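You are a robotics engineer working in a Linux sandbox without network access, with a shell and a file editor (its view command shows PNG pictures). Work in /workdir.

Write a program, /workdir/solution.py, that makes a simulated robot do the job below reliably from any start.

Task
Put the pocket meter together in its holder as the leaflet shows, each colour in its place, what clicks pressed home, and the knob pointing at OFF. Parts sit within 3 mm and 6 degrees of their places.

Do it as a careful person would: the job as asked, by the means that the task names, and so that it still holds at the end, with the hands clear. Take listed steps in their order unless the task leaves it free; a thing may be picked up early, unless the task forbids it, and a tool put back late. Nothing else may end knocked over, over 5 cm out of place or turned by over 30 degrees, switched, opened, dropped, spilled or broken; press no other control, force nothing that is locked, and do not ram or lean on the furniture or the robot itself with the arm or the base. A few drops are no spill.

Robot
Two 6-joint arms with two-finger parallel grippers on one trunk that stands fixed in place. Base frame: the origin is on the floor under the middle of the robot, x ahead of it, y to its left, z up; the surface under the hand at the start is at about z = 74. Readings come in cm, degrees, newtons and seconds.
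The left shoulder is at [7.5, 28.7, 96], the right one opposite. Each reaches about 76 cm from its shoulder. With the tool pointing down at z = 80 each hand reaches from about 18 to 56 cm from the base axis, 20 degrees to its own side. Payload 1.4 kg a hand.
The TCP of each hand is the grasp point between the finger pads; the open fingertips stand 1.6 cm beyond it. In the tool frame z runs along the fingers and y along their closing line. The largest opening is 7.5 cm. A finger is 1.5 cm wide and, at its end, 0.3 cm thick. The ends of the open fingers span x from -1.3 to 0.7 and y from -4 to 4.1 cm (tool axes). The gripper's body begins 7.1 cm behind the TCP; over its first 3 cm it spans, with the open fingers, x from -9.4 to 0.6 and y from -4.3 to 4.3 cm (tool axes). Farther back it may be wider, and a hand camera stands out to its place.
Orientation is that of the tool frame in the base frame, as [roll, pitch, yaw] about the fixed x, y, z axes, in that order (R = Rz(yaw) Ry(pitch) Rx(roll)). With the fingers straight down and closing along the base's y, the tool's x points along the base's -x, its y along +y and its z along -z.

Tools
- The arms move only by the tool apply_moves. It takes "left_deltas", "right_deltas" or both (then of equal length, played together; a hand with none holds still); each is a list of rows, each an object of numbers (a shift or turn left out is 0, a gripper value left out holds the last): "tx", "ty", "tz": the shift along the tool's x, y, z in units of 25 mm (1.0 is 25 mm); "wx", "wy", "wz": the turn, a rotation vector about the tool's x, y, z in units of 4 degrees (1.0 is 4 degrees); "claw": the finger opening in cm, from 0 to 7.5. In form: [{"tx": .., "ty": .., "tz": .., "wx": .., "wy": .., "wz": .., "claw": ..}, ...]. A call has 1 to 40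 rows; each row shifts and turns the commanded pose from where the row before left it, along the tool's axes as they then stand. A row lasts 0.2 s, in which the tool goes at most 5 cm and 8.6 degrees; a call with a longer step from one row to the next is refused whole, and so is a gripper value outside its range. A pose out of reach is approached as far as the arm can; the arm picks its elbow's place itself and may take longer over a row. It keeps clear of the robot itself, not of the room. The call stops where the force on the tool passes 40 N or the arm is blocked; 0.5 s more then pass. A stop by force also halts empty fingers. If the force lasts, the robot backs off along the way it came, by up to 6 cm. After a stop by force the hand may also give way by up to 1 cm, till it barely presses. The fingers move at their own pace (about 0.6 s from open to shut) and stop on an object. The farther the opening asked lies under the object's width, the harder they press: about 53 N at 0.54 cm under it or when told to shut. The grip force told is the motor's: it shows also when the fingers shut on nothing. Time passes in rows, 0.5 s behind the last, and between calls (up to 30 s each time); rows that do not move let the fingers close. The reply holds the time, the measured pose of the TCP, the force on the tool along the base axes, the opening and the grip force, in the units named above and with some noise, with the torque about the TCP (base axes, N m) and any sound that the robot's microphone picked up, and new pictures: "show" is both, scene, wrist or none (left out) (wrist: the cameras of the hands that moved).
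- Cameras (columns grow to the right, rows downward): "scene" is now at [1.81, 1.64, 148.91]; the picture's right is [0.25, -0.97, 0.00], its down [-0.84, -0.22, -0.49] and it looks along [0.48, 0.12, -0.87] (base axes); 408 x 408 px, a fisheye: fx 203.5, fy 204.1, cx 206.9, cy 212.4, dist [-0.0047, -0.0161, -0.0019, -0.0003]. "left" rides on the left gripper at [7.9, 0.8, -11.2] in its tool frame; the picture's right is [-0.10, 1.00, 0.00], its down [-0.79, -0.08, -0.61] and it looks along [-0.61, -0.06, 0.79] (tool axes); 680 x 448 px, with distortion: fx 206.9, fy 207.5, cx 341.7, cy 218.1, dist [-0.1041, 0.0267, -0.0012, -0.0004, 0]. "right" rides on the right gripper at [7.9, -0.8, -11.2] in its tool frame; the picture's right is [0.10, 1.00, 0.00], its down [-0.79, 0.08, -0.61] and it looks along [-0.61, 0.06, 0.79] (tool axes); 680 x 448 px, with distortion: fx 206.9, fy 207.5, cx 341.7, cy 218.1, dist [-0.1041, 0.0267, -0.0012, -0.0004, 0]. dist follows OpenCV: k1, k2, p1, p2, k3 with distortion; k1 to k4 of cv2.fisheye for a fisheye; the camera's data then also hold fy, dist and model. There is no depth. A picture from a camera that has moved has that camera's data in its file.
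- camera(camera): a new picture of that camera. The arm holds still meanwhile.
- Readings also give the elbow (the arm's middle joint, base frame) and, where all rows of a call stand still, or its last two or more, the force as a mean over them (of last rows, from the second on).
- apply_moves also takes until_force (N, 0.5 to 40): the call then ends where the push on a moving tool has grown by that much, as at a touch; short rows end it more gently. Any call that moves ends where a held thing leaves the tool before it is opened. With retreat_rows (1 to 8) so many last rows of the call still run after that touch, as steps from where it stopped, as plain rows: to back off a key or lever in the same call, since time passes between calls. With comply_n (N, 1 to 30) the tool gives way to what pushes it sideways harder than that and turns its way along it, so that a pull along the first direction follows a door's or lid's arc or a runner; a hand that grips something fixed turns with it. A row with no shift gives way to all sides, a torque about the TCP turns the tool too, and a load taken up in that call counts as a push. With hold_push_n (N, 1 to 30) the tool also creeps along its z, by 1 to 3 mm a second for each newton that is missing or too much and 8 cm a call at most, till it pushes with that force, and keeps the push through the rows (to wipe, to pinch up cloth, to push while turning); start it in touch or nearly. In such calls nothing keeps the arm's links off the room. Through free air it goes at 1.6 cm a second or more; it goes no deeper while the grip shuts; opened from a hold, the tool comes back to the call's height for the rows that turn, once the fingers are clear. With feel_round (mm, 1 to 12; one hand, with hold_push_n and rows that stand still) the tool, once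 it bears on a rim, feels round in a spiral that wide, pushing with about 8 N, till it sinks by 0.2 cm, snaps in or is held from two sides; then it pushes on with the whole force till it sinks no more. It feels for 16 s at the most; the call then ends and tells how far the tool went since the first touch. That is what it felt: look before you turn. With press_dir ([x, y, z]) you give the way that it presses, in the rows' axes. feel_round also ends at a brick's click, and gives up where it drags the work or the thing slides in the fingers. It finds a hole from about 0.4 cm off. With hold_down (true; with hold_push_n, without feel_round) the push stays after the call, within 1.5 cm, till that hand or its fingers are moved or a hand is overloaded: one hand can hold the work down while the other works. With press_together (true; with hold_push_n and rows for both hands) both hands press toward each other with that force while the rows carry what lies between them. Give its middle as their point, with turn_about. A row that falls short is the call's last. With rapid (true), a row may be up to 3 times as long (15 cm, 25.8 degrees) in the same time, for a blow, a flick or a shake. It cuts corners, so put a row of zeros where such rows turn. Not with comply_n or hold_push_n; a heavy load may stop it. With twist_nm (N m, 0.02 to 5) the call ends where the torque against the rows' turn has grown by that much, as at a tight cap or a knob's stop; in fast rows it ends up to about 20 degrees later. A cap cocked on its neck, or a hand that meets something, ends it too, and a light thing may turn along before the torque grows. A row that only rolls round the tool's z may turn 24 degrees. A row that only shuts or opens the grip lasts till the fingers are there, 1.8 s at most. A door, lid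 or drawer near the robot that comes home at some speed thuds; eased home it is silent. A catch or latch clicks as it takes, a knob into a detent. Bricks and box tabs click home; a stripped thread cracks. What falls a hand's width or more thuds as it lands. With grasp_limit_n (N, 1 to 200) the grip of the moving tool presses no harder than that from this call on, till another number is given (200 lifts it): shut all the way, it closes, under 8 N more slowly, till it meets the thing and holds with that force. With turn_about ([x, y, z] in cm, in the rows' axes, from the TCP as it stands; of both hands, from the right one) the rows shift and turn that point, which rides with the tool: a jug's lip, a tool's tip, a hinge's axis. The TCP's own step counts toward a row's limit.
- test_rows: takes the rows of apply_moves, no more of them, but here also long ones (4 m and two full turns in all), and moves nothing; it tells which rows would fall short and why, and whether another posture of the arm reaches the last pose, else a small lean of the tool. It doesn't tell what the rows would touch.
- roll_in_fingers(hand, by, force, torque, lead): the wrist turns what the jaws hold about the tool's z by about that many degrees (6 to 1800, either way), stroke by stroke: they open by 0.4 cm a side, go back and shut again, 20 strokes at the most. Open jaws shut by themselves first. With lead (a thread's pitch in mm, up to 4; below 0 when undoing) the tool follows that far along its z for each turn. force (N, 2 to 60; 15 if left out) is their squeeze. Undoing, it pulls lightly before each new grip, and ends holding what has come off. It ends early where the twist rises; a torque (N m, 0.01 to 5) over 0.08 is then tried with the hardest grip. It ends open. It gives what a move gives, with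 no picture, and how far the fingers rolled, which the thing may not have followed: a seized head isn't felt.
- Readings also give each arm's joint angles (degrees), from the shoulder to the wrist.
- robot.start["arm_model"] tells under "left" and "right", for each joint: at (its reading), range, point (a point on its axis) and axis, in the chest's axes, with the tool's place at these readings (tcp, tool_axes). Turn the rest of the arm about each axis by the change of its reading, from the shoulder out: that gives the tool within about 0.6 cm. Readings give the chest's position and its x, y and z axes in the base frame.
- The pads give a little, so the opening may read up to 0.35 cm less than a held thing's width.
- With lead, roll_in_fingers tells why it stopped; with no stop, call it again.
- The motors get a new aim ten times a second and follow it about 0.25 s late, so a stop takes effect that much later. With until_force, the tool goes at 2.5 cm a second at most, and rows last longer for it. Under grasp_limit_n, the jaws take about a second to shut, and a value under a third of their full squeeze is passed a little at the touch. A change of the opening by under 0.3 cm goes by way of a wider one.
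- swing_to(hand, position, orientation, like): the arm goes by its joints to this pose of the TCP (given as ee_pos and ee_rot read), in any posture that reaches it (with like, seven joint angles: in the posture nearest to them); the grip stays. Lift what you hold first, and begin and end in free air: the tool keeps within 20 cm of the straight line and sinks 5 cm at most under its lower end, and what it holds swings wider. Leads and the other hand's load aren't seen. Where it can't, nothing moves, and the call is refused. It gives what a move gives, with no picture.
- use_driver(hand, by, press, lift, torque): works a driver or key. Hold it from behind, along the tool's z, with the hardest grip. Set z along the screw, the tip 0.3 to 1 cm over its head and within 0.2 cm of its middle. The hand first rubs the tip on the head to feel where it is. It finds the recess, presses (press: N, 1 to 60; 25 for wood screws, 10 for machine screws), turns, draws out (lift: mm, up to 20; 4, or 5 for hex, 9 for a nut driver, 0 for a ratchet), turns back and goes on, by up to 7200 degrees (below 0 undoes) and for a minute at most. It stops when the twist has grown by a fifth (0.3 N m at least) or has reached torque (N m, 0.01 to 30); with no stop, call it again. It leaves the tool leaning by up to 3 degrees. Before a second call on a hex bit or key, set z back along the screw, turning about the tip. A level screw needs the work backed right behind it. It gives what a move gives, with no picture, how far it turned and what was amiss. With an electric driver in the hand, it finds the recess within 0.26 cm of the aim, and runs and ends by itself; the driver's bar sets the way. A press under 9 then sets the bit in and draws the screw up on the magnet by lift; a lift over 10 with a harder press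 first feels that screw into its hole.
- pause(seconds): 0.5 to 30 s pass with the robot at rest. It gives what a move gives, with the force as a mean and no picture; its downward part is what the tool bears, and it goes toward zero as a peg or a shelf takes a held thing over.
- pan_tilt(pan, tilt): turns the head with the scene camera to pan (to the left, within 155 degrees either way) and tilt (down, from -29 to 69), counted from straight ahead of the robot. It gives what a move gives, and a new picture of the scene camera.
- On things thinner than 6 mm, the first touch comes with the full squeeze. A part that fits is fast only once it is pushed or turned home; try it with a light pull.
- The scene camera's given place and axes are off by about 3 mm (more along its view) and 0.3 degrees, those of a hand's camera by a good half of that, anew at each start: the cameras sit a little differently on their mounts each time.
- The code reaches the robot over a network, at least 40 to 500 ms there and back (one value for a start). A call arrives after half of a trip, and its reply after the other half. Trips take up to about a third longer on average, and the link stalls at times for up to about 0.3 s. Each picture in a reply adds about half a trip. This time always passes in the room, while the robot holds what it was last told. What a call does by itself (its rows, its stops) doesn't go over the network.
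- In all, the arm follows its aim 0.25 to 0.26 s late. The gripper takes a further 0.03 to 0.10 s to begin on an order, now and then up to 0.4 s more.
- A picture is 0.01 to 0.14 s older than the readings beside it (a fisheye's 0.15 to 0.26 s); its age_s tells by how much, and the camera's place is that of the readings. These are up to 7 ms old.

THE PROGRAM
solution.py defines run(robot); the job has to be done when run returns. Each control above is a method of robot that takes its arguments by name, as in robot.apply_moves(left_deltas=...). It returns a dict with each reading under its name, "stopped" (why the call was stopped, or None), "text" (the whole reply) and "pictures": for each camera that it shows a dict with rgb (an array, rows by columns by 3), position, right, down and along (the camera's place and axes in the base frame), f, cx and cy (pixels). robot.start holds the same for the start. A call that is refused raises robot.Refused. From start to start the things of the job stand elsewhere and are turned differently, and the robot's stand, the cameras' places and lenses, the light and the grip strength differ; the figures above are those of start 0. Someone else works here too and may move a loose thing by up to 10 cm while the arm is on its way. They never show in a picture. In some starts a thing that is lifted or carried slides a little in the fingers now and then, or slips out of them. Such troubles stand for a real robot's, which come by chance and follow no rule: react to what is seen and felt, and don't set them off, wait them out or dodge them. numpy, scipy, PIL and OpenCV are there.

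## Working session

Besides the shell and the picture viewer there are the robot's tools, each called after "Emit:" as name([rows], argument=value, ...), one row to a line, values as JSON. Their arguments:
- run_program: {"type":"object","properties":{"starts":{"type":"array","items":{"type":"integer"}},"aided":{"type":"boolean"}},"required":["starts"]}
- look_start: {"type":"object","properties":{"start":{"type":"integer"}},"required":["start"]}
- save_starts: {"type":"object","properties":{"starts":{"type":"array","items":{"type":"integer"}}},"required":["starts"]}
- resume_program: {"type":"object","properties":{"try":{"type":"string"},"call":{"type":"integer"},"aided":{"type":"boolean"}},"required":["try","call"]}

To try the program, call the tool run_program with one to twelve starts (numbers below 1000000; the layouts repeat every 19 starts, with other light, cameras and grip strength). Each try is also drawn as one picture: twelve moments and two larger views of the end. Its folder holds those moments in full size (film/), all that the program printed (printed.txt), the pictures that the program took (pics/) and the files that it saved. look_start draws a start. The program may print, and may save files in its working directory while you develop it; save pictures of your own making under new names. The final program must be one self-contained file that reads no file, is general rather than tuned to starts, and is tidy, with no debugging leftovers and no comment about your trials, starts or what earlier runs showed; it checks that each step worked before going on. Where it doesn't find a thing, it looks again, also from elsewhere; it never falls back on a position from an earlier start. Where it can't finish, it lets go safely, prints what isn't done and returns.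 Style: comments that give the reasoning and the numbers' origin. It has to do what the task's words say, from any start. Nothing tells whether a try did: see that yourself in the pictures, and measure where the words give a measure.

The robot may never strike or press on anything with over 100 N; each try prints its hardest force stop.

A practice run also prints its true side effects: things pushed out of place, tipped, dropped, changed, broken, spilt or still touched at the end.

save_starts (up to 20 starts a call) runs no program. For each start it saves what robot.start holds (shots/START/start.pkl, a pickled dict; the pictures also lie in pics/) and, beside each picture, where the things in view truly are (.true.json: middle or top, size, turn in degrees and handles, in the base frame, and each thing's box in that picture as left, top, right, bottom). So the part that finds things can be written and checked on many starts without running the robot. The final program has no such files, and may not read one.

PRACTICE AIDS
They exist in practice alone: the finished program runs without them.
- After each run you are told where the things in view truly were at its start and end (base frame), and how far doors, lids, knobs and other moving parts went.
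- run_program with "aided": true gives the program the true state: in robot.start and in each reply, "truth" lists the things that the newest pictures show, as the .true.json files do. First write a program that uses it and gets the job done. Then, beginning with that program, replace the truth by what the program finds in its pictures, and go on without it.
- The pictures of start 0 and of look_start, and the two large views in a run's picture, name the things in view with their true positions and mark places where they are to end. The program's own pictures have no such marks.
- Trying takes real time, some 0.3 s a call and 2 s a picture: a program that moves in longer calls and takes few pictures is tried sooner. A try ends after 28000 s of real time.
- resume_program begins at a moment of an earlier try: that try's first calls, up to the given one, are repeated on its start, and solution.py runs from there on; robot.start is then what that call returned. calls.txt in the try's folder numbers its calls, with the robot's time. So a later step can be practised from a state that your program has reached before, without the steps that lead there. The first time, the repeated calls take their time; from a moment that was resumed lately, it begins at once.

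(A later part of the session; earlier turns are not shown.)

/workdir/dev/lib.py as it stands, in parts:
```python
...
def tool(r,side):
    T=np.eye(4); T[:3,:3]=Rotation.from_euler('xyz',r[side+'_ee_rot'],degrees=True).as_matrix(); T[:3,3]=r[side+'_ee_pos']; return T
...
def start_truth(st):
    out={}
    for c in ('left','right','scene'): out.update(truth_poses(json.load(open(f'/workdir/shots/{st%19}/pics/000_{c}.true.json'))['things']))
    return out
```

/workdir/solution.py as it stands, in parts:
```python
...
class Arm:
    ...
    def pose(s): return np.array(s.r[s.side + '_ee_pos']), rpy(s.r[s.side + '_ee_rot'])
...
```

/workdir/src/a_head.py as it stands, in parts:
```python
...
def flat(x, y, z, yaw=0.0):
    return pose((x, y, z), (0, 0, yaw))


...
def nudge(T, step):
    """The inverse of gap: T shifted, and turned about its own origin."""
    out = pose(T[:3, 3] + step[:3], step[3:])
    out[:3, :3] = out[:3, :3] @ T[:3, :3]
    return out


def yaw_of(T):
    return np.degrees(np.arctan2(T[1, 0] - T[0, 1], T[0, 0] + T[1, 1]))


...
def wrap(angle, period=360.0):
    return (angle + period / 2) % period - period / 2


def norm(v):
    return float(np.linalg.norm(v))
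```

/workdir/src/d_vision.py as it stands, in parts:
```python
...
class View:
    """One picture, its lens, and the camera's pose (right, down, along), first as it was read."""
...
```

View /tmp/a.png

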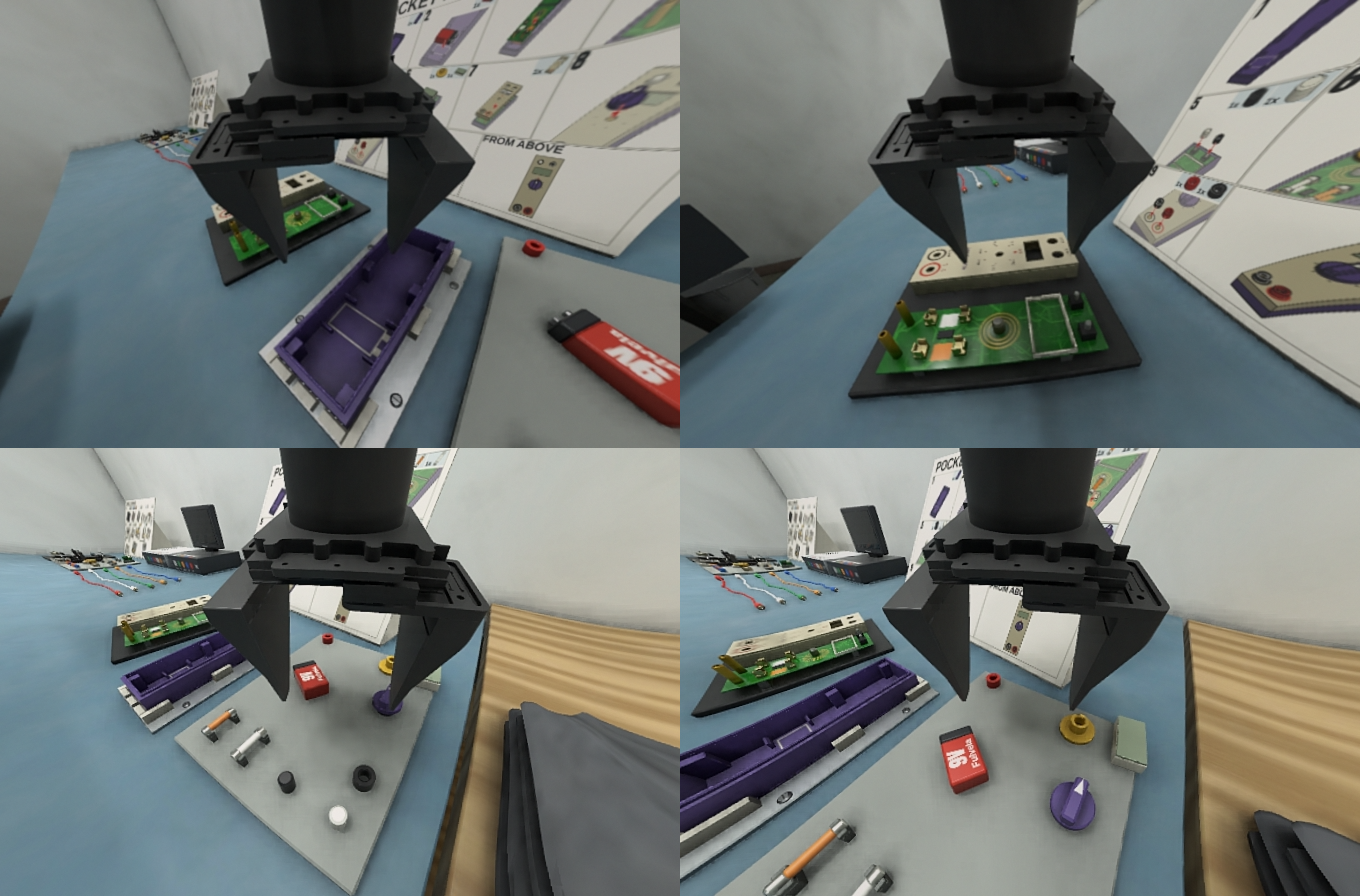

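```bash
cd /workdir && cat > src/e_arm.py <<'EOF'


# ---------------------------------------------------------------- the arms
# Six joints: shoulder pan and lift, elbow, wrist pitch, yaw and roll. Lengths and ranges are those
# of robot.start['arm_model'], but the elbow is kept 14 degrees short of stretched.

LIMITS = np.array([(-148, 173), (-88, 118), (28, 175), (-88, 88), (2, 178), (-118, 118)], float)
UPPER_ARM, FOREARM, BEND = 26.4, np.hypot(24.5, 6.0), np.arctan2(6.0, 24.5)
WRIST_TO_TOOL = pose((0, 0, 0), (0, 90, 0)) @ pose((4.4, 0, 16.63))

# Measured on the arms, in degrees: how far friction leaves each motor behind its command, by how
# many rows of its speed it trails beyond the common delay, and its stiffness (N cm a degree).
FRICTION = np.array([0.42, 1.2, 0.85, 0.65, 0.65, 0.7])
TRAILING = np.array([0, 0, 0, 0.7, 0.7, 0.7])
STIFFNESS = np.array([140, 140, 140, 17.5, 17.5, 17.5])
DOWNWARD = np.array([1, 1, 1, -1, 1, 1])        # how the joints turn at the end of a hop
WIND_UP = np.array([1.0, 0, 0, 0, 1.5, 1.5])    # more than the play of those that a descent leaves idle

# What sets the true hand apart from its readings: the motors' zeros (6), a shift of the whole arm
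# (3), the gears' play (6), and a rest that holds only near the posture where it was seen (6).
ERRORS = np.r_[np.zeros(9), 0.4, 0.15, 0.1, 0.1, 0.2, 0.17, np.zeros(6)]
REST = np.array([0.12, 0.12, 0.12, 0.25, 0.25, 0.25])
ERROR_SIZES = np.r_[np.full(6, 2.0), np.full(3, 1.0), np.full(6, 0.1), REST]


def shoulder(sign):
    return np.array([6.0, 30.0 * sign, 96.0])


def forward(sign, q):
    pitch = q[1] + q[2] - 90 + q[3]
    a, b, c = np.radians(q[1]), np.radians(q[1] + q[2]) - BEND, np.radians(pitch)
    out = 2 + UPPER_ARM * np.sin(a) + FOREARM * np.sin(b) + 7.4 * np.cos(c)
    up = UPPER_ARM * np.cos(a) + FOREARM * np.cos(b) - 7.4 * np.sin(c)
    return (flat(*shoulder(sign), -sign * q[0]) @ pose((out, 0, up), (0, pitch, 0))
            @ flat(0, 0, 0, sign * (q[4] - 90)) @ pose(turn=(-sign * q[5], 0, 0)) @ WRIST_TO_TOOL)


def inverse(sign, T):
    """The joint angles for a pose of the tool; beyond reach the elbow comes out stretched."""
    wrist = T @ inv(WRIST_TO_TOOL)
    x, y, z = wrist[:3, 3] - shoulder(sign)
    pan = np.degrees(np.arctan2(y, x))
    M = flat(0, 0, 0, -pan) @ wrist
    pitch, yaw, roll = np.arctan2(-M[2, 0], M[0, 0]), np.arcsin(np.clip(M[1, 0], -1, 1)), np.arctan2(-M[1, 2], M[1, 1])
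    out, up = np.hypot(x, y) - 2 - 7.4 * np.cos(pitch), z + 7.4 * np.sin(pitch)
    fold = np.arccos(np.clip((out ** 2 + up ** 2 - UPPER_ARM ** 2 - FOREARM ** 2) / (2 * UPPER_ARM * FOREARM), -1, 1))
    lift = np.arctan2(out, up) - np.arctan2(FOREARM * np.sin(fold), UPPER_ARM + FOREARM * np.cos(fold))
    return np.r_[-sign * pan, np.degrees([lift, fold + BEND, pitch + np.pi / 2 - lift - fold - BEND,
                                         np.pi / 2 + sign * yaw, -sign * roll])]


def hand(xyz, yaw=0.0, lean=0.0):
    """A pose of the tool: fingers down, tips leaning out towards yaw, the camera on the other side."""
    return flat(*xyz, yaw) @ pose(turn=(0, 180 - lean, 0))


def raised(T, by):
    return flat(0, 0, by) @ T


def eased(count):
    """Shares of a way, for a move that starts and ends gently."""
    s = np.arange(1, count + 1) / count
    return s - 0.6 * np.sin(2 * np.pi * s) / (2 * np.pi)


class Interrupted(Exception):
    """A move ended early: the hand met something or lost its load."""


class Arm:
    """One arm. Poses that go in and out are true ones, as far as its camera has taught it."""

    def __init__(self, robot, side):
        self.robot, self.side, self.sign = robot, side, 1 if side == 'left' else -1
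        self.errors, self.spread = ERRORS.copy(), np.diag(ERROR_SIZES ** 2)
        self.friction = FRICTION.copy()
        self.way = np.zeros(6)          # in which sense each joint turned last
        self.held = self.grip = None    # the thing in the fingers, and its pose in the tool's frame
        self.heard = []
        self.take(robot.start)
        self.aim, self.goal, self.seen_at = self.read, self.q, self.q
        self.aim_known = False
        self.mount = inv(self.read) @ View(robot.start['pictures'][side]).T

    def take(self, reply):
        self.read = pose(reply[self.side + '_ee_pos'])
        self.read[:3, :3] = Rotation.from_euler('xyz', reply[self.side + '_ee_rot'], degrees=True).as_matrix()
        self.q = inverse(self.sign, self.read)
        self.width = reply[self.side + '_gripper_width']
        self.reply = reply
        return reply

    # ---- readings and true poses

    def fade(self, q):
        return np.exp(-0.5 * (norm(q - self.seen_at) / 20) ** 2)

    def place(self, q=None, errors=None):
        """The tool's true pose."""
        q, errors = self.q if q is None else q, self.errors if errors is None else errors
        T = pose(errors[6:9]) @ forward(self.sign, q + errors[:6] - errors[9:15] * self.way)
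        return nudge(T, errors[15:] * self.fade(q))

    def joints(self, T, way=None):
        """The readings at which the tool truly has the pose T."""
        slack = self.errors[9:15] * (self.way if way is None else way) - self.errors[:6]
        T = pose(-self.errors[6:9]) @ T
        return inverse(self.sign, nudge(T, -self.errors[15:] * self.fade(inverse(self.sign, T) + slack))) + slack

    def room(self, T):
        """Degrees left to the nearest joint limit. None are left where the hand's camera would
        come into the space that the robot keeps free round its stand (x < 19.3, z < 88.5 as read)."""
        q = self.joints(T)
        x, _, z = (forward(self.sign, q) @ self.mount)[:3, 3]
        return min((q - LIMITS[:, 0]).min(), (LIMITS[:, 1] - q).min()) if x > 20.5 or z > 90 else -1.0

    def expect_camera(self):
        """The camera's pose and its covariance, as the first half of a Kalman step."""
        keep = np.r_[np.ones(15), np.full(6, self.fade(self.q))]
        self.errors, self.spread = self.errors * keep, self.spread * np.outer(keep, keep)
        self.spread[15:, 15:] += np.diag(REST ** 2 * (1.1 - keep[15:] ** 2))
        self.seen_at = self.q
        T = self.place() @ self.mount
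        self.effect = np.array([gap(self.place(errors=self.errors + 0.01 * e) @ self.mount, T) / 0.01
                                for e in np.eye(len(self.errors))]).T
        return T, self.effect @ self.spread @ self.effect.T

    def learn(self, T, spread):
        """The second half: takes in where a picture puts the camera."""
        expected = self.effect @ self.spread @ self.effect.T
        gain = self.spread @ self.effect.T @ np.linalg.inv(expected)
        for _ in range(2):
            self.errors = self.errors + gain @ gap(T, self.place() @ self.mount)
        self.spread = self.spread - gain @ (expected - spread) @ gain.T

    # ---- moving

    def send(self, aims, claw=None, **options):
        """Commands the tool through poses (as read), one a row, or more where a step is too long."""
        rows = []
        for aim in aims:
            step = gap(aim, self.aim)
            count = int(max(norm(step[:3]) / 4.8, norm(step[3:]) / 8.3)) + 1
            for _ in range(count):
                local = np.r_[step[:3] @ self.aim[:3, :3] / 2.5, step[3:] @ self.aim[:3, :3] / 4] / count
                rows.append(dict(zip(('tx', 'ty', 'tz', 'wx', 'wy', 'wz'), map(float, local.round(6)))))
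                self.aim = nudge(self.aim, step / count)
        if claw is not None:
            rows[0]['claw'] = float(np.clip(claw, 0, 7.5))
        for first in range(0, len(rows), 40):
            reply = self.take(self.robot.apply_moves(**{self.side + '_deltas': rows[first:first + 40]}, **options))
            self.heard += [line for line in reply['text'].lower().splitlines() if 'click' in line]
            if reply['stopped']:
                self.lose_aim()
                raise Interrupted(reply['stopped'])

    def lose_aim(self):
        """After a call that ended by itself, the command is only known to lie near the tool."""
        self.aim, self.goal, self.aim_known = self.read, self.q, False

    def swing(self, T):
        """Through free air by the robot's own planner; this also tells the command anew."""
        q = self.joints(T)
        aim = forward(self.sign, q)
        angles = Rotation.from_matrix(aim[:3, :3]).as_euler('xyz', degrees=True)
        before = self.q
        self.take(self.robot.swing_to(hand=self.side, position=aim[:3, 3].tolist(), orientation=angles.tolist(),
                                      like=np.insert(q, 2, 0).tolist()))
        self.way = np.clip(self.way + (self.q - before) / 0.1, -1, 1)
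        self.aim, self.goal, self.aim_known = aim, self.q, True

    def follow(self, path, still=0, **options):
        """Takes the motors through joint angles, each commanded ahead by what friction will cost."""
        aims = []
        for q in list(path) + [path[-1]] * still:
            step, self.goal = q - self.goal, q
            self.way = np.clip(self.way + step / 0.1, -1, 1)
            aims.append(forward(self.sign, q + self.way * self.friction + TRAILING * step))
        self.send(aims, **options)

    def line(self, start, end, pace=4.0):
        """Joint angles along a straight way, at most `pace` cm a row. The hand turns about the
        upright in the sense that the wrist's range allows, so that a level load stays level."""
        q0, q1 = self.joints(start), self.joints(end)
        between = [forward(self.sign, q0 + s * (q1 - q0)) for s in np.linspace(0, 1, 7)]
        yaw = sum(yaw_of(b @ inv(a)) for a, b in zip(between, between[1:]))
        yaw += wrap(yaw_of(end @ inv(start)) - yaw)
        step = gap(nudge(end, np.array([0, 0, 0, 0, 0, -yaw])), start)
        count = int(1.6 * max(norm(step[:3]) / pace, np.hypot(norm(step[3:]), yaw) / (2 * pace))) + 1
        return [self.joints(nudge(nudge(start, s * step), np.array([0, 0, 0, 0, 0, s * yaw]))) for s in eased(count)]

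    def through(self, poses, pace=4.0, **options):
        starts = [self.place(self.goal)] + poses
        self.follow([q for a, b in zip(starts, poses) for q in self.line(a, b, pace)], still=1, **options)

    def glide(self, shift, pace=0.5, still=1, **options):
        """A short straight move from the last goal, which leaves the joints alone that it doesn't need."""
        start = self.place(self.goal)
        offset = self.goal - self.joints(start)
        count = int(norm(shift) / pace) + 1
        self.follow([self.joints(pose(np.multiply(shift, s / count)) @ start) + offset for s in range(1, count + 1)],
                    still, **options)

    def hop(self, T, gain=0.8, **options):
        """Comes down on T from a little above, every joint always from the same side. Play and
        friction then repeat, and what the readings miss T by is made good at the next hop."""
        end, top = self.joints(T, DOWNWARD), self.joints(raised(T, 1.2), DOWNWARD)
        back = top - WIND_UP * DOWNWARD
        lift = self.line(self.place(self.goal), raised(T, 1.2))[:-1]
        self.follow(lift + [back, back] + [top + (end - top) * s - WIND_UP * DOWNWARD * w for s, w in
                                           ((0.1, 0.6), (0.3, 0.25), (0.55, 0.05), (0.75, 0), (0.9, 0), (1, 0))],
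                    still=3, **options)
        self.friction = np.clip(self.friction + gain * (end - self.q) * DOWNWARD, 0.2 * FRICTION, 3 * FRICTION)

    def claw(self, width, **options):
        self.send([self.aim], width, **options)

    def picture(self):
        return View(self.take(self.robot.camera(camera=self.side))['pictures'][self.side])
EOF
cat > dev/harness.py <<'EOF'


# ---------------------------------------------------------------- development harness
import os, pickle, time, json, sys, traceback
np.set_printoptions(suppress=True, linewidth=220, precision=2)
cv2.setNumThreads(1)
class Rec:
    """Counts and records the calls."""
    def __init__(s, robot, n=0):
        s.robot, s.start, s.Refused, s.n, s.t = robot, robot.start, robot.Refused, n, 0
        s.f = open('calls.pkl', 'wb'); s.dump('start', {}, robot.start)
    def dump(s, name, kw, r):
        r = dict(r)
        if r.get('pictures'): r['pictures'] = {c: {k: v for k, v in p.items() if k != 'rgb'} for c, p in r['pictures'].items()}
        pickle.dump((s.n, name, kw, r), s.f); s.f.flush()
    def __getattr__(s, name):
        if name.startswith('_'): raise AttributeError(name)
        def call(**kw):
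            try: r = getattr(s.robot, name)(**kw)
            except s.Refused as e:
                log('REFUSED', name, e); raise
            s.n += 1; s.t = r.get('t', s.t); s.dump(name, kw, r)
            if r.get('stopped'): log('STOPPED', r['stopped'])
            for k in r:
                if k not in s.start and name != 'test_rows': log('EXTRA', k, r[k])
            return r
        return call
REC = None
def log(*a):
    with open('log.txt', 'a') as f:
        print(f'[{REC.n} {REC.t:.0f}s cpu{time.process_time():.0f}]' if REC else '', *[round(x, 2) if isinstance(x, float) else x for x in a], file=f)
def start_number(): return int(os.getcwd().split('start')[-1].split('_')[0])
EOF
cat > dev/e8.py <<'EOF'
def truth(st):
    out = {}
    for c in ('left', 'right', 'scene'):
        for t in json.load(open(f'/workdir/shots/{st%19}/pics/000_{c}.true.json'))['things']: out[t['name']] = np.array(t['centre'])
    return out
def vantage(arm, point, dist):
    d = point - shoulder(arm.sign); az = np.degrees(np.arctan2(d[1], d[0]))
    for lean in (10, 15, 20, 25, 30, 35, 5, 0, -5):
        T = hand(point, az * .5, lean) @ pose((0, 0, -dist))
        if arm.room(T) > 8: return T
    print('no vantage', point)
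def run(robot):
    global REC
    REC = robot = Rec(robot)
    tr = truth(start_number())
    L, R = Arm(robot, 'left'), Arm(robot, 'right')
    park = lambda a: hand((24, 48 * a.sign, 98), 45 * a.sign)
    for a in (L, R):
        a.swing(park(a)); log(a.side, 'swing', a.joints(park(a)) - a.q)
    robot.pan_tilt(pan=12, tilt=60)
    mat, hol = tr['parts board'] * [1, 1, 0] + [0, 0, 75], tr['meter back shell']
    tray = (tr['meter board'] + tr['meter front shell']) / 2
    def look(a, p, d, tag):
        T = vantage(a, p, d); a.through([T]); log(tag, a.goal - a.q, gap(a.read, T)); a.picture()
    look(R, (mat + hol) / 2, 20, 'first'); look(R, mat + [-5, 0, 0], 14, 'near'); look(R, mat + [5, 0, 0], 14, 'far')
    T = vantage(R, mat, 9)
    for i in range(4): R.hop(T); log('hop', R.goal - R.q, gap(R.read, T), R.friction)
    R.picture()
    for i in range(4): R.glide((0, 0, -.25), .13); log('glide', R.goal - R.q, gap(R.read, T))
    R.swing(raised(T, 2)); log('swing', gap(R.read, raised(T, 2)))
    R.through([raised(T, 10), park(R)])
    look(L, (tray + hol) / 2, 20, 'first'); look(L, tray, 14, 'tray')
    L.through([hand((hol[0] + 2, hol[1] + 12, 96), 0, 45)]); L.picture()
EOF
cat > dev/mk.sh <<'EOF'
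#!/bin/bash
# mk.sh extra.py : development build
cd /workdir; cat src/[a-z]_*.py dev/harness.py "$@" > solution.py; python -m py_compile solution.py && wc -l solution.py
EOF
chmod +x dev/mk.sh; python - <<'EOF'
exec(open('/workdir/dev/lib.py').read())
for st in range(19):
    r=pickle.load(open(f'/workdir/shots/{st}/start.pkl','rb'))
    out=[]
    for side,sg in (('left',1),('right',-1)):
        q=np.array(r[side+'_joint angles'])[[0,1,3,4,5,6]]; T=tool(r,side)
        out+=[np.abs(gap(forward(sg,q),T)).max(),np.abs(inverse(sg,T)-q).max(),np.abs(gap(forward(sg,inverse(sg,T)),T)).max()]
    t=start_truth(st); print(st,np.round(out,2),[k for k in ('holder','mat','board','front shell') if k not in t],r['head pan, tilt'],r['left_ee_pos'],r['right_ee_pos'])
print(hand((0,0,0),0,20).round(2))
for sg in (1,-1): print(inverse(sg,hand((24,48*sg,98),45*sg)))
EOF
```

```text
0 [0.06 0.07 0.   0.06 0.08 0.  ] [] [14.4, 60.4] [25.98, 7.94, 101.48] [29.99, -14.75, 96.18]
1 [0.06 0.09 0.   0.01 0.03 0.  ] [] [18.0, 59.8] [25.18, 9.96, 101.68] [30.31, -13.41, 96.16]
2 [0.1  0.09 0.   0.01 0.02 0.  ] [] [3.2, 47.2] [30.12, 14.94, 101.35] [34.7, -18.67, 96.18]
3 [0.07 0.05 0.   0.02 0.04 0.  ] [] [-3.1, 68.8] [29.27, 16.08, 101.3] [31.5, -11.02, 96.17]
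4 [0.05 0.08 0.   0.06 0.06 0.  ] [] [13.4, 68.8] [34.34, 19.47, 96.06] [26.46, -5.82, 96.25]
5 [0.1  0.09 0.   0.1  0.09 0.  ] [] [27.0, 60.5] [33.82, 20.16, 96.15] [27.59, -43.77, 95.85]
6 [0.03 0.04 0.   0.04 0.04 0.  ] [] [16.3, 40.1] [35.53, 25.45, 96.09] [31.12, -11.31, 96.24]
7 [0.07 0.05 0.   0.04 0.07 0.  ] [] [-0.4, 60.8] [31.03, 11.72, 96.12] [35.05, -17.96, 96.17]
8 [0.04 0.04 0.   0.05 0.05 0.  ] [] [-17.7, 61.7] [29.49, 15.53, 100.81] [30.72, -12.37, 96.24]
9 [0.03 0.07 0.   0.1  0.08 0.  ] [] [45.0, 68.8] [32.43, 28.52, 96.12] [29.17, -41.36, 95.95]
10 [0.04 0.12 0.   0.07 0.07 0.  ] [] [-22.6, 68.8] [26.33, 7.71, 98.96] [32.65, -22.06, 102.72]
11 [0.03 0.1  0.   0.08 0.06 0.  ] [] [-32.8, 68.8] [26.4, 6.12, 96.38] [36.13, -23.73, 96.12]
12 [0.07 0.15 0.   0.1  0.11 0.  ] [] [-17.6, 50.3] [30.8, 12.33, 96.23] [30.54, -12.89, 96.29]
13 [0.03 0.04 0.   0.08 0.08 0.  ] [] [43.2, 68.8] [29.96, 14.45, 101.79] [27.39, -45.06, 102.68]
14 [0.04 0.06 0.   0.02 0.02 0.  ] [] [-9.0, 59.2] [30.3, 13.91, 96.13] [30.6, -12.71, 96.16]
15 [0.1  0.07 0.   0.03 0.05 0.  ] [] [14.8, 68.8] [31.8, 23.65, 99.09] [26.8, -7.81, 102.06]
16 [0.1  0.06 0.   0.05 0.06 0.  ] [] [-12.0, 60.0] [29.96, 14.49, 96.15] [24.91, -10.61, 101.96]
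17 [0.05 0.07 0.   0.02 0.04 0.  ] [] [-23.3, 68.8] [26.57, 6.78, 96.19] [28.38, -17.56, 99.05]
18 [0.1  0.09 0.   0.02 0.03 0.  ] [] [-17.3, 68.8] [35.19, 18.09, 96.26] [30.0, -14.24, 96.16]
[[-0.94  0.    0.34  0.  ]
 [ 0.    1.    0.    0.  ]
 [-0.34  0.   -0.94  0.  ]
 [ 0.    0.    0.    1.  ]]
[-45.      5.724  98.578  75.698  90.     -0.   ]
[-45.      5.724  98.578  75.698  90.     -0.   ]
```

```bash
cd /workdir && dev/mk.sh dev/e8.py; df -h . | tail -1
```

```text
764 solution.py
/dev/vda        252G  1.6G   80G   2% /
```

Emit:
run_program(starts=[95,96,97,98,99,100,101])

```text
start 95: the program crashed; ended at 10 s after 5 calls; force stops 0; side effects: none; picture: runs/010_start95/film.png
truly, at the start (base frame, cm): meter board middle [52.6, 20.1, 77.1], turned -84.0 degrees; display block middle [54.9, -2.5, 75.5], turned 58.0 degrees; switch rotor middle [48.6, -9.7, 75.5], turned -81.0 degrees; block battery middle [44.7, -3.9, 75.6], turned -67.0 degrees; white fuse middle [39.8, -8.0, 75.9], turned -87.0 degrees; orange fuse middle [39.6, -4.0, 75.9], turned -87.0 degrees; white button middle [37.3, -10.8, 75.5], turned -28.0 degrees; black button middle [42.1, -10.2, 75.5], turned -180.0 degrees; meter front shell middle [51.6, 28.8, 75.7], turned -84.0 degrees; range knob middle [50.5, -14.8, 76.0], turned -87.0 degrees; black socket collar middle [58.8, -9.1, 75.3], turned 147.0 degrees; red socket collar middle [54.2, -16.9, 75.3], turned -162.0 degrees; meter back shell middle [48.5, 8.0, 75.8], turned -90.0 degrees; parts board middle [52.1, 24.6, 74.9], turned -84.0 degrees; parts board middle [48.1, -9.5, 75.0], turned -87.0 degrees; folded grey t-shirt middle [46.9, -38.7, 76.9], turned -89.0 degrees
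truly, at the end (base frame, cm): meter board middle [52.6, 20.1, 77.1], turned -84.0 degrees; display block middle [54.9, -2.5, 75.5], turned 58.0 degrees; switch rotor middle [48.6, -9.7, 75.5], turned -81.0 degrees; block battery middle [44.7, -3.9, 75.6], turned -67.0 degrees; white fuse middle [39.8, -8.0, 75.9], turned -87.0 degrees; orange fuse middle [39.6, -4.0, 75.9], turned -87.0 degrees; white button middle [37.3, -10.8, 75.5], turned -28.0 degrees; black button middle [42.1, -10.2, 75.5], turned -180.0 degrees; meter front shell middle [51.6, 28.8, 75.7], turned -84.0 degrees; range knob middle [50.5, -14.8, 76.0], turned -87.0 degrees; black socket collar middle [58.8, -9.1, 75.3], turned 147.0 degrees; red socket collar middle [54.2, -16.9, 75.3], turned -162.0 degrees; parts board middle [48.1, -9.5, 75.0], turned -87.0 degrees; meter back shell middle [48.5, 8.0, 75.8], turned -90.0 degrees; parts board middle [52.1, 24.6, 74.9], turned -84.0 degrees; red plug middle [52.5, 64.1, 74.6], turned 90.0 degrees
Traceback (most recent call last):
  File "solution.py", line 756, in run
    look(R, (mat + hol) / 2, 20, 'first'); look(R, mat + [-5, 0, 0], 14, 'near'); look(R, mat + [5, 0, 0], 14, 'far')
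    ~~~~^^^^^^^^^^^^^^^^^^^^^^^^^^^^^^^^^
  File "solution.py", line 755, in look
    T = vantage(a, p, d); a.through([T]); log(tag, a.goal - a.q, gap(a.read, T)); a.picture()
                                                                                  ~~~~~~~~~^^
  File "solution.py", line 699, in picture
    return View(self.take(self.robot.camera(camera=self.side))['pictures'][self.side])
                ~~~~~~~~~^^^^^^^^^^^^^^^^^^^^^^^^^^^^^^^^^^^^^
  File "solution.py", line 566, in take
    self.read = pose(reply[self.side + '_ee_pos'])
                     ~~~~~^^^^^^^^^^^^^^^^^^^^^^^
KeyError: 'right_ee_pos'

start 96: the program crashed; ended at 10 s after 5 calls; force stops 0; side effects: none; picture: runs/010_start96/film.png
truly, at the start (base frame, cm): meter board middle [34.3, 15.0, 77.1], turned -107.0 degrees; display block middle [45.8, -17.9, 75.5], turned -96.0 degrees; switch rotor middle [36.4, -8.2, 75.5], turned -29.0 degrees; block battery middle [47.9, -8.1, 75.6], turned 68.0 degrees; white fuse middle [30.1, -9.8, 75.9], turned -96.0 degrees; orange fuse middle [30.5, -5.8, 75.9], turned -96.0 degrees; white button middle [40.6, -14.7, 75.5], turned 62.0 degrees; black button middle [26.3, -19.4, 75.5], turned 36.0 degrees; meter front shell middle [36.9, 23.3, 75.7], turned -107.0 degrees; range knob middle [32.5, -18.0, 75.9], turned -45.0 degrees; black socket collar middle [37.3, -14.1, 75.3], turned -175.0 degrees; red socket collar middle [28.0, -16.3, 75.3], turned 21.0 degrees; parts board middle [38.1, -12.6, 75.0], turned -96.0 degrees; parts board middle [35.7, 19.3, 74.9], turned -107.0 degrees; meter back shell middle [43.5, 3.0, 75.8], turned -90.0 degrees; folded grey t-shirt middle [41.9, -43.7, 76.9], turned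 -89.0 degrees
truly, at the end (base frame, cm): meter board middle [34.3, 15.0, 77.1], turned -107.0 degrees; display block middle [45.8, -17.9, 75.5], turned -96.0 degrees; switch rotor middle [36.4, -8.2, 75.5], turned -29.0 degrees; block battery middle [47.9, -8.1, 75.6], turned 68.0 degrees; white fuse middle [30.1, -9.8, 75.9], turned -96.0 degrees; orange fuse middle [30.5, -5.8, 75.9], turned -96.0 degrees; white button middle [40.6, -14.7, 75.5], turned 62.0 degrees; black button middle [26.3, -19.4, 75.5], turned 36.0 degrees; meter front shell middle [36.9, 23.3, 75.7], turned -107.0 degrees; range knob middle [32.5, -18.0, 75.9], turned -45.0 degrees; black socket collar middle [37.3, -14.1, 75.3], turned -175.0 degrees; red socket collar middle [28.0, -16.3, 75.3], turned 21.0 degrees; meter back shell middle [43.5, 3.0, 75.8], turned -90.0 degrees; parts board middle [35.7, 19.3, 74.9], turned -107.0 degrees; parts board middle [38.1, -12.6, 75.0], turned -96.0 degrees; red plug middle [47.5, 59.0, 74.6], turned 90.0 degrees
Traceback (most recent call last):
  File "solution.py", line 756, in run
    look(R, (mat + hol) / 2, 20, 'first'); look(R, mat + [-5, 0, 0], 14, 'near'); look(R, mat + [5, 0, 0], 14, 'far')
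    ~~~~^^^^^^^^^^^^^^^^^^^^^^^^^^^^^^^^^
  File "solution.py", line 755, in look
    T = vantage(a, p, d); a.through([T]); log(tag, a.goal - a.q, gap(a.read, T)); a.picture()
                                                                                  ~~~~~~~~~^^
  File "solution.py", line 699, in picture
    return View(self.take(self.robot.camera(camera=self.side))['pictures'][self.side])
                ~~~~~~~~~^^^^^^^^^^^^^^^^^^^^^^^^^^^^^^^^^^^^^
  File "solution.py", line 566, in take
    self.read = pose(reply[self.side + '_ee_pos'])
                     ~~~~~^^^^^^^^^^^^^^^^^^^^^^^
KeyError: 'right_ee_pos'

start 97: the program crashed; ended at 11 s after 5 calls; force stops 0; side effects: none; picture: runs/010_start97/film.png
truly, at the start (base frame, cm): meter board middle [31.8, 20.7, 77.1], turned -87.0 degrees; display block middle [41.6, -15.8, 76.1], turned 21.0 degrees; switch rotor middle [41.3, -3.0, 75.5], turned 38.0 degrees; block battery middle [46.0, -5.1, 75.6], turned -91.0 degrees; white fuse middle [29.5, -7.5, 75.9], turned -91.0 degrees; orange fuse middle [29.6, -3.5, 75.9], turned -91.0 degrees; white button middle [32.8, -18.2, 75.5], turned 70.0 degrees; black button middle [33.4, -6.3, 75.5], turned 87.0 degrees; meter front shell middle [31.4, 29.4, 75.7], turned -87.0 degrees; range knob middle [39.2, -9.1, 75.9], turned -126.0 degrees; black socket collar middle [32.8, -13.5, 75.3], turned 59.0 degrees; red socket collar middle [34.1, -10.0, 75.3], turned -91.0 degrees; parts board middle [37.6, -9.7, 75.0], turned -91.0 degrees; meter back shell middle [38.5, 8.0, 75.8], turned -90.0 degrees; parts board middle [31.6, 25.2, 74.9], turned -87.0 degrees; folded grey t-shirt middle [36.9, -38.7, 76.9], turned -89.0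 degrees
truly, at the end (base frame, cm): meter board middle [31.8, 20.7, 77.1], turned -87.0 degrees; display block middle [41.6, -15.8, 76.1], turned 21.0 degrees; switch rotor middle [41.3, -3.0, 75.5], turned 38.0 degrees; block battery middle [46.0, -5.1, 75.6], turned -91.0 degrees; white fuse middle [29.5, -7.5, 75.9], turned -91.0 degrees; orange fuse middle [29.6, -3.5, 75.9], turned -91.0 degrees; white button middle [32.8, -18.2, 75.5], turned 70.0 degrees; black button middle [33.4, -6.3, 75.5], turned 87.0 degrees; meter front shell middle [31.4, 29.4, 75.7], turned -87.0 degrees; range knob middle [39.2, -9.1, 75.9], turned -126.0 degrees; black socket collar middle [32.8, -13.5, 75.3], turned 59.0 degrees; red socket collar middle [34.1, -10.0, 75.3], turned -91.0 degrees; meter back shell middle [38.5, 8.0, 75.8], turned -90.0 degrees; parts board middle [31.6, 25.2, 74.9], turned -87.0 degrees; parts board middle [37.6, -9.7, 75.0], turned -91.0 degrees; red plug middle [42.5, 64.1, 74.6], turned 90.0 degrees
Traceback (most recent call last):
  File "solution.py", line 756, in run
    look(R, (mat + hol) / 2, 20, 'first'); look(R, mat + [-5, 0, 0], 14, 'near'); look(R, mat + [5, 0, 0], 14, 'far')
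    ~~~~^^^^^^^^^^^^^^^^^^^^^^^^^^^^^^^^^
  File "solution.py", line 755, in look
    T = vantage(a, p, d); a.through([T]); log(tag, a.goal - a.q, gap(a.read, T)); a.picture()
                                                                                  ~~~~~~~~~^^
  File "solution.py", line 699, in picture
    return View(self.take(self.robot.camera(camera=self.side))['pictures'][self.side])
                ~~~~~~~~~^^^^^^^^^^^^^^^^^^^^^^^^^^^^^^^^^^^^^
  File "solution.py", line 566, in take
    self.read = pose(reply[self.side + '_ee_pos'])
                     ~~~~~^^^^^^^^^^^^^^^^^^^^^^^
KeyError: 'right_ee_pos'

start 98: the program crashed; ended at 11 s after 5 calls; force stops 0; side effects: none; picture: runs/010_start98/film.png
truly, at the start (base frame, cm): meter board middle [41.2, 27.0, 77.1], turned -104.0 degrees; display block middle [51.7, -11.2, 75.5], turned 10.0 degrees; switch rotor middle [51.0, -6.8, 75.5], turned 7.0 degrees; block battery middle [43.1, -0.4, 75.6], turned 59.0 degrees; white fuse middle [33.9, -1.8, 75.9], turned -88.0 degrees; orange fuse middle [33.8, 2.2, 75.9], turned -88.0 degrees; white button middle [33.6, -10.4, 75.5], turned -88.0 degrees; black button middle [33.5, -6.2, 75.5], turned -88.0 degrees; meter front shell middle [43.3, 35.4, 75.7], turned -104.0 degrees; range knob middle [44.4, -9.0, 76.0], turned -88.0 degrees; black socket collar middle [36.8, -10.5, 75.3], turned -164.0 degrees; parts board middle [42.2, -3.5, 75.0], turned -88.0 degrees; meter back shell middle [38.5, 13.0, 75.8], turned -90.0 degrees; folded grey t-shirt middle [36.9, -33.7, 76.9], turned -89.0 degrees; folded grey t-shirt middle [37.6, -33.4, 74.9], turned -91.0 degrees; parts board middle [42.3, 31.4, 74.9], turned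 -104.0 degrees
truly, at the end (base frame, cm): meter board middle [41.2, 27.0, 77.1], turned -104.0 degrees; display block middle [51.7, -11.2, 75.5], turned 10.0 degrees; switch rotor middle [51.0, -6.8, 75.5], turned 7.0 degrees; block battery middle [43.1, -0.4, 75.6], turned 59.0 degrees; white fuse middle [33.9, -1.8, 75.9], turned -88.0 degrees; orange fuse middle [33.8, 2.2, 75.9], turned -88.0 degrees; white button middle [33.6, -10.4, 75.5], turned -88.0 degrees; black button middle [33.5, -6.2, 75.5], turned -88.0 degrees; meter front shell middle [43.3, 35.4, 75.7], turned -104.0 degrees; range knob middle [44.4, -9.0, 76.0], turned -88.0 degrees; black socket collar middle [36.8, -10.5, 75.3], turned -164.0 degrees; red socket collar middle [51.9, 3.5, 75.3], turned 53.0 degrees; meter back shell middle [38.5, 13.0, 75.8], turned -90.0 degrees; parts board middle [42.2, -3.5, 75.0], turned -88.0 degrees; parts board middle [42.3, 31.4, 74.9], turned -104.0 degrees; pocket meter leaflet middle [68.3, 16.5, 87.3], turned -98.0 degrees
Traceback (most recent call last):
  File "solution.py", line 756, in run
    look(R, (mat + hol) / 2, 20, 'first'); look(R, mat + [-5, 0, 0], 14, 'near'); look(R, mat + [5, 0, 0], 14, 'far')
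    ~~~~^^^^^^^^^^^^^^^^^^^^^^^^^^^^^^^^^
  File "solution.py", line 755, in look
    T = vantage(a, p, d); a.through([T]); log(tag, a.goal - a.q, gap(a.read, T)); a.picture()
                                                                                  ~~~~~~~~~^^
  File "solution.py", line 699, in picture
    return View(self.take(self.robot.camera(camera=self.side))['pictures'][self.side])
                ~~~~~~~~~^^^^^^^^^^^^^^^^^^^^^^^^^^^^^^^^^^^^^
  File "solution.py", line 566, in take
    self.read = pose(reply[self.side + '_ee_pos'])
                     ~~~~~^^^^^^^^^^^^^^^^^^^^^^^
KeyError: 'right_ee_pos'

start 99: the program crashed; ended at 12 s after 5 calls; force stops 0; side effects: none; picture: runs/010_start99/film.png
truly, at the start (base frame, cm): meter board middle [41.2, 22.3, 77.1], turned -87.0 degrees; display block middle [42.6, -11.9, 75.5], turned 36.0 degrees; switch rotor middle [32.5, 1.1, 75.5], turned -14.0 degrees; block battery middle [41.8, -0.7, 75.6], turned -90.0 degrees; white fuse middle [25.4, -3.3, 75.9], turned -90.0 degrees; orange fuse middle [25.4, 0.7, 75.9], turned -90.0 degrees; white button middle [28.1, -7.2, 75.5], turned 160.0 degrees; black button middle [22.9, -10.5, 75.5], turned -32.0 degrees; meter front shell middle [40.8, 31.0, 75.7], turned -87.0 degrees; range knob middle [35.7, -8.3, 75.9], turned 35.0 degrees; black socket collar middle [37.8, -4.3, 75.3], turned -3.0 degrees; red socket collar middle [34.0, -4.5, 75.3], turned 77.0 degrees; parts board middle [33.6, -5.4, 75.0], turned -90.0 degrees; meter back shell middle [38.5, 13.0, 75.8], turned -90.0 degrees; parts board middle [41.0, 26.8, 74.9], turned -87.0 degrees; folded grey t-shirt middle [36.9, -33.7, 76.9], turned -89.0 degrees
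truly, at the end (base frame, cm): meter board middle [41.2, 22.3, 77.1], turned -87.0 degrees; display block middle [42.6, -11.9, 75.5], turned 36.0 degrees; switch rotor middle [32.5, 1.1, 75.5], turned -14.0 degrees; block battery middle [41.8, -0.7, 75.6], turned -90.0 degrees; white fuse middle [25.4, -3.3, 75.9], turned -90.0 degrees; orange fuse middle [25.4, 0.7, 75.9], turned -90.0 degrees; white button middle [28.1, -7.2, 75.5], turned 160.0 degrees; black button middle [22.9, -10.5, 75.5], turned -32.0 degrees; meter front shell middle [40.8, 31.0, 75.7], turned -87.0 degrees; range knob middle [35.7, -8.3, 75.9], turned 35.0 degrees; black socket collar middle [37.8, -4.3, 75.3], turned -3.0 degrees; red socket collar middle [34.0, -4.5, 75.3], turned 77.0 degrees; meter back shell middle [38.5, 13.0, 75.8], turned -90.0 degrees; parts board middle [41.0, 26.8, 74.9], turned -87.0 degrees; parts board middle [33.6, -5.4, 75.0], turned -90.0 degrees; red plug middle [42.5, 69.0, 74.6], turned 90.0 degrees
Traceback (most recent call last):
  File "solution.py", line 756, in run
    look(R, (mat + hol) / 2, 20, 'first'); look(R, mat + [-5, 0, 0], 14, 'near'); look(R, mat + [5, 0, 0], 14, 'far')
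    ~~~~^^^^^^^^^^^^^^^^^^^^^^^^^^^^^^^^^
  File "solution.py", line 755, in look
    T = vantage(a, p, d); a.through([T]); log(tag, a.goal - a.q, gap(a.read, T)); a.picture()
                                                                                  ~~~~~~~~~^^
  File "solution.py", line 699, in picture
    return View(self.take(self.robot.camera(camera=self.side))['pictures'][self.side])
                ~~~~~~~~~^^^^^^^^^^^^^^^^^^^^^^^^^^^^^^^^^^^^^
  File "solution.py", line 566, in take
    self.read = pose(reply[self.side + '_ee_pos'])
                     ~~~~~^^^^^^^^^^^^^^^^^^^^^^^
KeyError: 'right_ee_pos'

start 100: the program crashed; ended at 13 s after 5 calls; force stops 0; side effects: none; picture: runs/010_start100/film.png
truly, at the start (base frame, cm): meter board middle [46.4, 24.9, 77.1], turned -97.0 degrees; display block middle [58.2, -13.0, 75.5], turned -167.0 degrees; switch rotor middle [47.6, -0.8, 75.5], turned 138.0 degrees; block battery middle [55.9, -3.4, 75.6], turned 0.0 degrees; white fuse middle [42.4, -2.8, 75.9], turned -91.0 degrees; orange fuse middle [42.4, 1.2, 75.9], turned -91.0 degrees; meter front shell middle [47.4, 33.6, 75.7], turned -97.0 degrees; range knob middle [52.5, -10.4, 76.0], turned -91.0 degrees; black socket collar middle [41.7, -5.2, 75.3], turned 92.0 degrees; parts board middle [46.9, 29.4, 74.9], turned -97.0 degrees; meter back shell middle [53.5, 13.0, 75.8], turned -90.0 degrees; parts board middle [50.6, -4.9, 75.0], turned -91.0 degrees; folded grey t-shirt middle [51.9, -33.7, 76.9], turned -89.0 degrees; folded grey t-shirt middle [52.6, -33.4, 74.9], turned -91.0 degrees
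truly, at the end (base frame, cm): meter board middle [46.4, 24.9, 77.1], turned -97.0 degrees; display block middle [58.2, -13.0, 75.5], turned -167.0 degrees; switch rotor middle [47.6, -0.8, 75.5], turned 138.0 degrees; block battery middle [55.9, -3.4, 75.6], turned 0.0 degrees; white fuse middle [42.4, -2.8, 75.9], turned -91.0 degrees; orange fuse middle [42.4, 1.2, 75.9], turned -91.0 degrees; white button middle [46.0, 3.6, 75.5], turned -67.0 degrees; black button middle [41.5, 3.7, 75.5], turned -173.0 degrees; meter front shell middle [47.4, 33.6, 75.7], turned -97.0 degrees; range knob middle [52.5, -10.4, 76.0], turned -91.0 degrees; black socket collar middle [41.7, -5.2, 75.3], turned 92.0 degrees; red socket collar middle [53.5, 2.8, 75.3], turned 129.0 degrees; meter back shell middle [53.5, 13.0, 75.8], turned -90.0 degrees; parts board middle [46.9, 29.4, 74.9], turned -97.0 degrees; parts board middle [50.6, -4.9, 75.0], turned -91.0 degrees; pocket meter leaflet middle [78.5, 24.4, 87.3], turned -105.0 degrees
Traceback (most recent call last):
  File "solution.py", line 756, in run
    look(R, (mat + hol) / 2, 20, 'first'); look(R, mat + [-5, 0, 0], 14, 'near'); look(R, mat + [5, 0, 0], 14, 'far')
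    ~~~~^^^^^^^^^^^^^^^^^^^^^^^^^^^^^^^^^
  File "solution.py", line 755, in look
    T = vantage(a, p, d); a.through([T]); log(tag, a.goal - a.q, gap(a.read, T)); a.picture()
                                                                                  ~~~~~~~~~^^
  File "solution.py", line 699, in picture
    return View(self.take(self.robot.camera(camera=self.side))['pictures'][self.side])
                ~~~~~~~~~^^^^^^^^^^^^^^^^^^^^^^^^^^^^^^^^^^^^^
  File "solution.py", line 566, in take
    self.read = pose(reply[self.side + '_ee_pos'])
                     ~~~~~^^^^^^^^^^^^^^^^^^^^^^^
KeyError: 'right_ee_pos'

start 101: the program crashed; ended at 9 s after 5 calls; force stops 0; side effects: none; picture: runs/010_start101/film.png
truly, at the start (base frame, cm): meter board middle [37.5, 27.3, 77.1], turned -102.0 degrees; display block middle [50.2, -7.5, 75.5], turned -82.0 degrees; switch rotor middle [37.7, -10.5, 75.5], turned 128.0 degrees; block battery middle [49.0, 1.7, 75.6], turned -82.0 degrees; white fuse middle [33.1, -3.2, 75.9], turned -82.0 degrees; orange fuse middle [32.6, 0.7, 75.9], turned -82.0 degrees; white button middle [42.3, -4.4, 75.5], turned -91.0 degrees; black button middle [45.5, -2.1, 75.5], turned -164.0 degrees; meter front shell middle [39.3, 35.8, 75.7], turned -102.0 degrees; range knob middle [44.2, -9.3, 76.0], turned -82.0 degrees; black socket collar middle [38.5, 3.5, 75.3], turned -33.0 degrees; red socket collar middle [38.1, -5.0, 75.3], turned -82.0 degrees; meter back shell middle [38.5, 13.0, 75.8], turned -90.0 degrees; parts board middle [38.5, 31.7, 74.9], turned -102.0 degrees; folded grey t-shirt middle [36.9, -33.7, 76.9], turned -89.0 degrees; remote control middle [24.5, -55.5, 74.8], turned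 -88.0 degrees
truly, at the end (base frame, cm): meter board middle [37.5, 27.3, 77.1], turned -102.0 degrees; display block middle [50.2, -7.5, 75.5], turned -82.0 degrees; switch rotor middle [37.7, -10.5, 75.5], turned 128.0 degrees; block battery middle [49.0, 1.7, 75.6], turned -82.0 degrees; white fuse middle [33.1, -3.2, 75.9], turned -82.0 degrees; orange fuse middle [32.6, 0.7, 75.9], turned -82.0 degrees; white button middle [42.3, -4.4, 75.5], turned -91.0 degrees; black button middle [45.5, -2.1, 75.5], turned -164.0 degrees; meter front shell middle [39.3, 35.8, 75.7], turned -102.0 degrees; range knob middle [44.2, -9.3, 76.0], turned -82.0 degrees; black socket collar middle [38.5, 3.5, 75.3], turned -33.0 degrees; red socket collar middle [38.1, -5.0, 75.3], turned -82.0 degrees; meter back shell middle [38.5, 13.0, 75.8], turned -90.0 degrees; parts board middle [41.5, -4.1, 75.0], turned -82.0 degrees; parts board middle [38.5, 31.7, 74.9], turned -102.0 degrees; pocket meter leaflet middle [69.3, 9.2, 87.3], turned -95.0 degrees
Traceback (most recent call last):
  File "solution.py", line 756, in run
    look(R, (mat + hol) / 2, 20, 'first'); look(R, mat + [-5, 0, 0], 14, 'near'); look(R, mat + [5, 0, 0], 14, 'far')
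    ~~~~^^^^^^^^^^^^^^^^^^^^^^^^^^^^^^^^^
  File "solution.py", line 755, in look
    T = vantage(a, p, d); a.through([T]); log(tag, a.goal - a.q, gap(a.read, T)); a.picture()
                                                                                  ~~~~~~~~~^^
  File "solution.py", line 699, in picture
    return View(self.take(self.robot.camera(camera=self.side))['pictures'][self.side])
                ~~~~~~~~~^^^^^^^^^^^^^^^^^^^^^^^^^^^^^^^^^^^^^
  File "solution.py", line 566, in take
    self.read = pose(reply[self.side + '_ee_pos'])
                     ~~~~~^^^^^^^^^^^^^^^^^^^^^^^
KeyError: 'right_ee_pos'
```

```bash
cd /workdir && python - <<'EOF'
s=open('src/e_arm.py').read()
s=s.replace("return View(self.take(self.robot.camera(camera=self.side))['pictures'][self.side])","return View(self.robot.camera(camera=self.side)['pictures'][self.side])")
open('src/e_arm.py','w').write(s)
s=open('dev/e8.py').read()
s=s.replace("out[t['name']] = np.array(t['centre'])","out[t['name'] if t['name'] != 'parts board' or max(t['size']) > 21.5 else 'tray'] = np.array(t['centre'])")
open('dev/e8.py','w').write(s)
s=open('dev/harness.py').read()
s=s.replace("            for k in r:\n                if k not in s.start and name != 'test_rows': log('EXTRA', k, r[k])\n","            extra = {k: r[k] for k in r if k not in s.start}\n            if extra and name not in ('test_rows', 'camera'): log('EXTRA', extra)\n")
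open('dev/harness.py','w').write(s)
s=open('dev/lib.py').read()
s+='''
def calls(run):
    f=open(glob.glob(f'/workdir/runs/{run}*')[0]+'/calls.pkl','rb'); out=[]
    while True:
        try: out.append(pickle.load(f))
        except EOFError: return out
'''
open('dev/lib.py','w').write(s)
EOF
cat runs/010_start95/log.txt runs/010_start95/calls.txt; python -c "
exec(open('dev/lib.py').read())
for n,name,kw,r in calls('010_start95')[1:]: print(n,name,list(r) if name=='camera' else '',r['text'][:330].replace('\n',' | '))
print([ (t['name'],t['size']) for t in json.load(open('shots/0/pics/000_scene.true.json'))['things'] if t['name']=='parts board'])
"; dev/mk.sh dev/e8.py
```

```text
[1 2s cpu1] left swing [-0.59 -1.43  1.11  0.76 -0.01 -1.46]
[2 3s cpu1] right swing [-0.58 -1.29  0.92  1.01  0.09 -1.45]
[4 10s cpu1] EXTRA right joints allow a turn about the tool's z of [100.0, -140.0]
[4 10s cpu1] first [ 0.03  0.43 -0.6   0.05  0.02  0.1 ] [ 0.03 -0.5   0.12 -0.31  0.01 -0.21]
[5 10s cpu1] EXTRA taken 
1 1.6 s swing_to
2 3.4 s swing_to
3 4.6 s pan_tilt
4 9.7 s apply_moves
5 9.9 s camera
1 swing_to  t: 1.6 | left_ee_pos: [24.62, 48.44, 97.79] | left_ee_rot: [179.8, 0.4, -133.9] | left_contact_force: [2.1, 1.8, 0.7] | left_wrist_torque: [0.02, -0.06, 0.03] | left_gripper_width: 7.5 | left_grip_force: 0.1 | left_joint angles: [-44.8, 7.0, 0.0, 97.5, 75.1, 90.2, 1.3] | left_elbow: [9.42, 33.67, 122.34] | right_ee_pos: [30.35, -13.55, 96.21] | rig
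2 swing_to  t: 3.4 | left_ee_pos: [24.5, 48.45, 97.73] | left_ee_rot: [179.8, 0.2, -134.3] | left_contact_force: [2.1, 2.5, 0.9] | left_wrist_torque: [0.02, -0.01, 0.0] | left_gripper_width: 7.5 | left_grip_force: 0.1 | left_joint angles: [-44.9, 7.0, 0.0, 97.7, 75.1, 90.2, 0.8] | left_elbow: [9.42, 33.67, 122.34] | right_ee_pos: [24.65, -48.44, 97.76] | right
3 pan_tilt  t: 4.6 | left_ee_pos: [24.48, 48.45, 97.73] | left_ee_rot: [179.8, 0.2, -134.3] | left_contact_force: [1.8, 2.3, 0.6] | left_wrist_torque: [0.02, -0.04, 0.06] | left_gripper_width: 7.5 | left_grip_force: 0.1 | left_joint angles: [-44.9, 7.0, 0.0, 97.7, 75.1, 90.2, 0.8] | left_elbow: [9.42, 33.67, 122.34] | right_ee_pos: [24.49, -48.45, 97.75] | rig
4 apply_moves  t: 9.7 | left_ee_pos: [24.45, 48.42, 97.72] | left_ee_rot: [179.8, 0.2, -134.3] | left_contact_force: [2.9, 1.6, 0.6] | left_wrist_torque: [0.0, -0.04, 0.06] | left_gripper_width: 7.5 | left_grip_force: 0.0 | left_joint angles: [-44.9, 6.9, 0.0, 97.8, 75.1, 90.2, 0.8] | left_elbow: [9.42, 33.67, 122.34] | right_ee_pos: [43.39, -2.79, 94.84] | right
5 camera ['stopped', 'text', 'taken', 'pictures'] taken
[('parts board', [18.4, 23.0, 2.0])]
764 solution.py
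```

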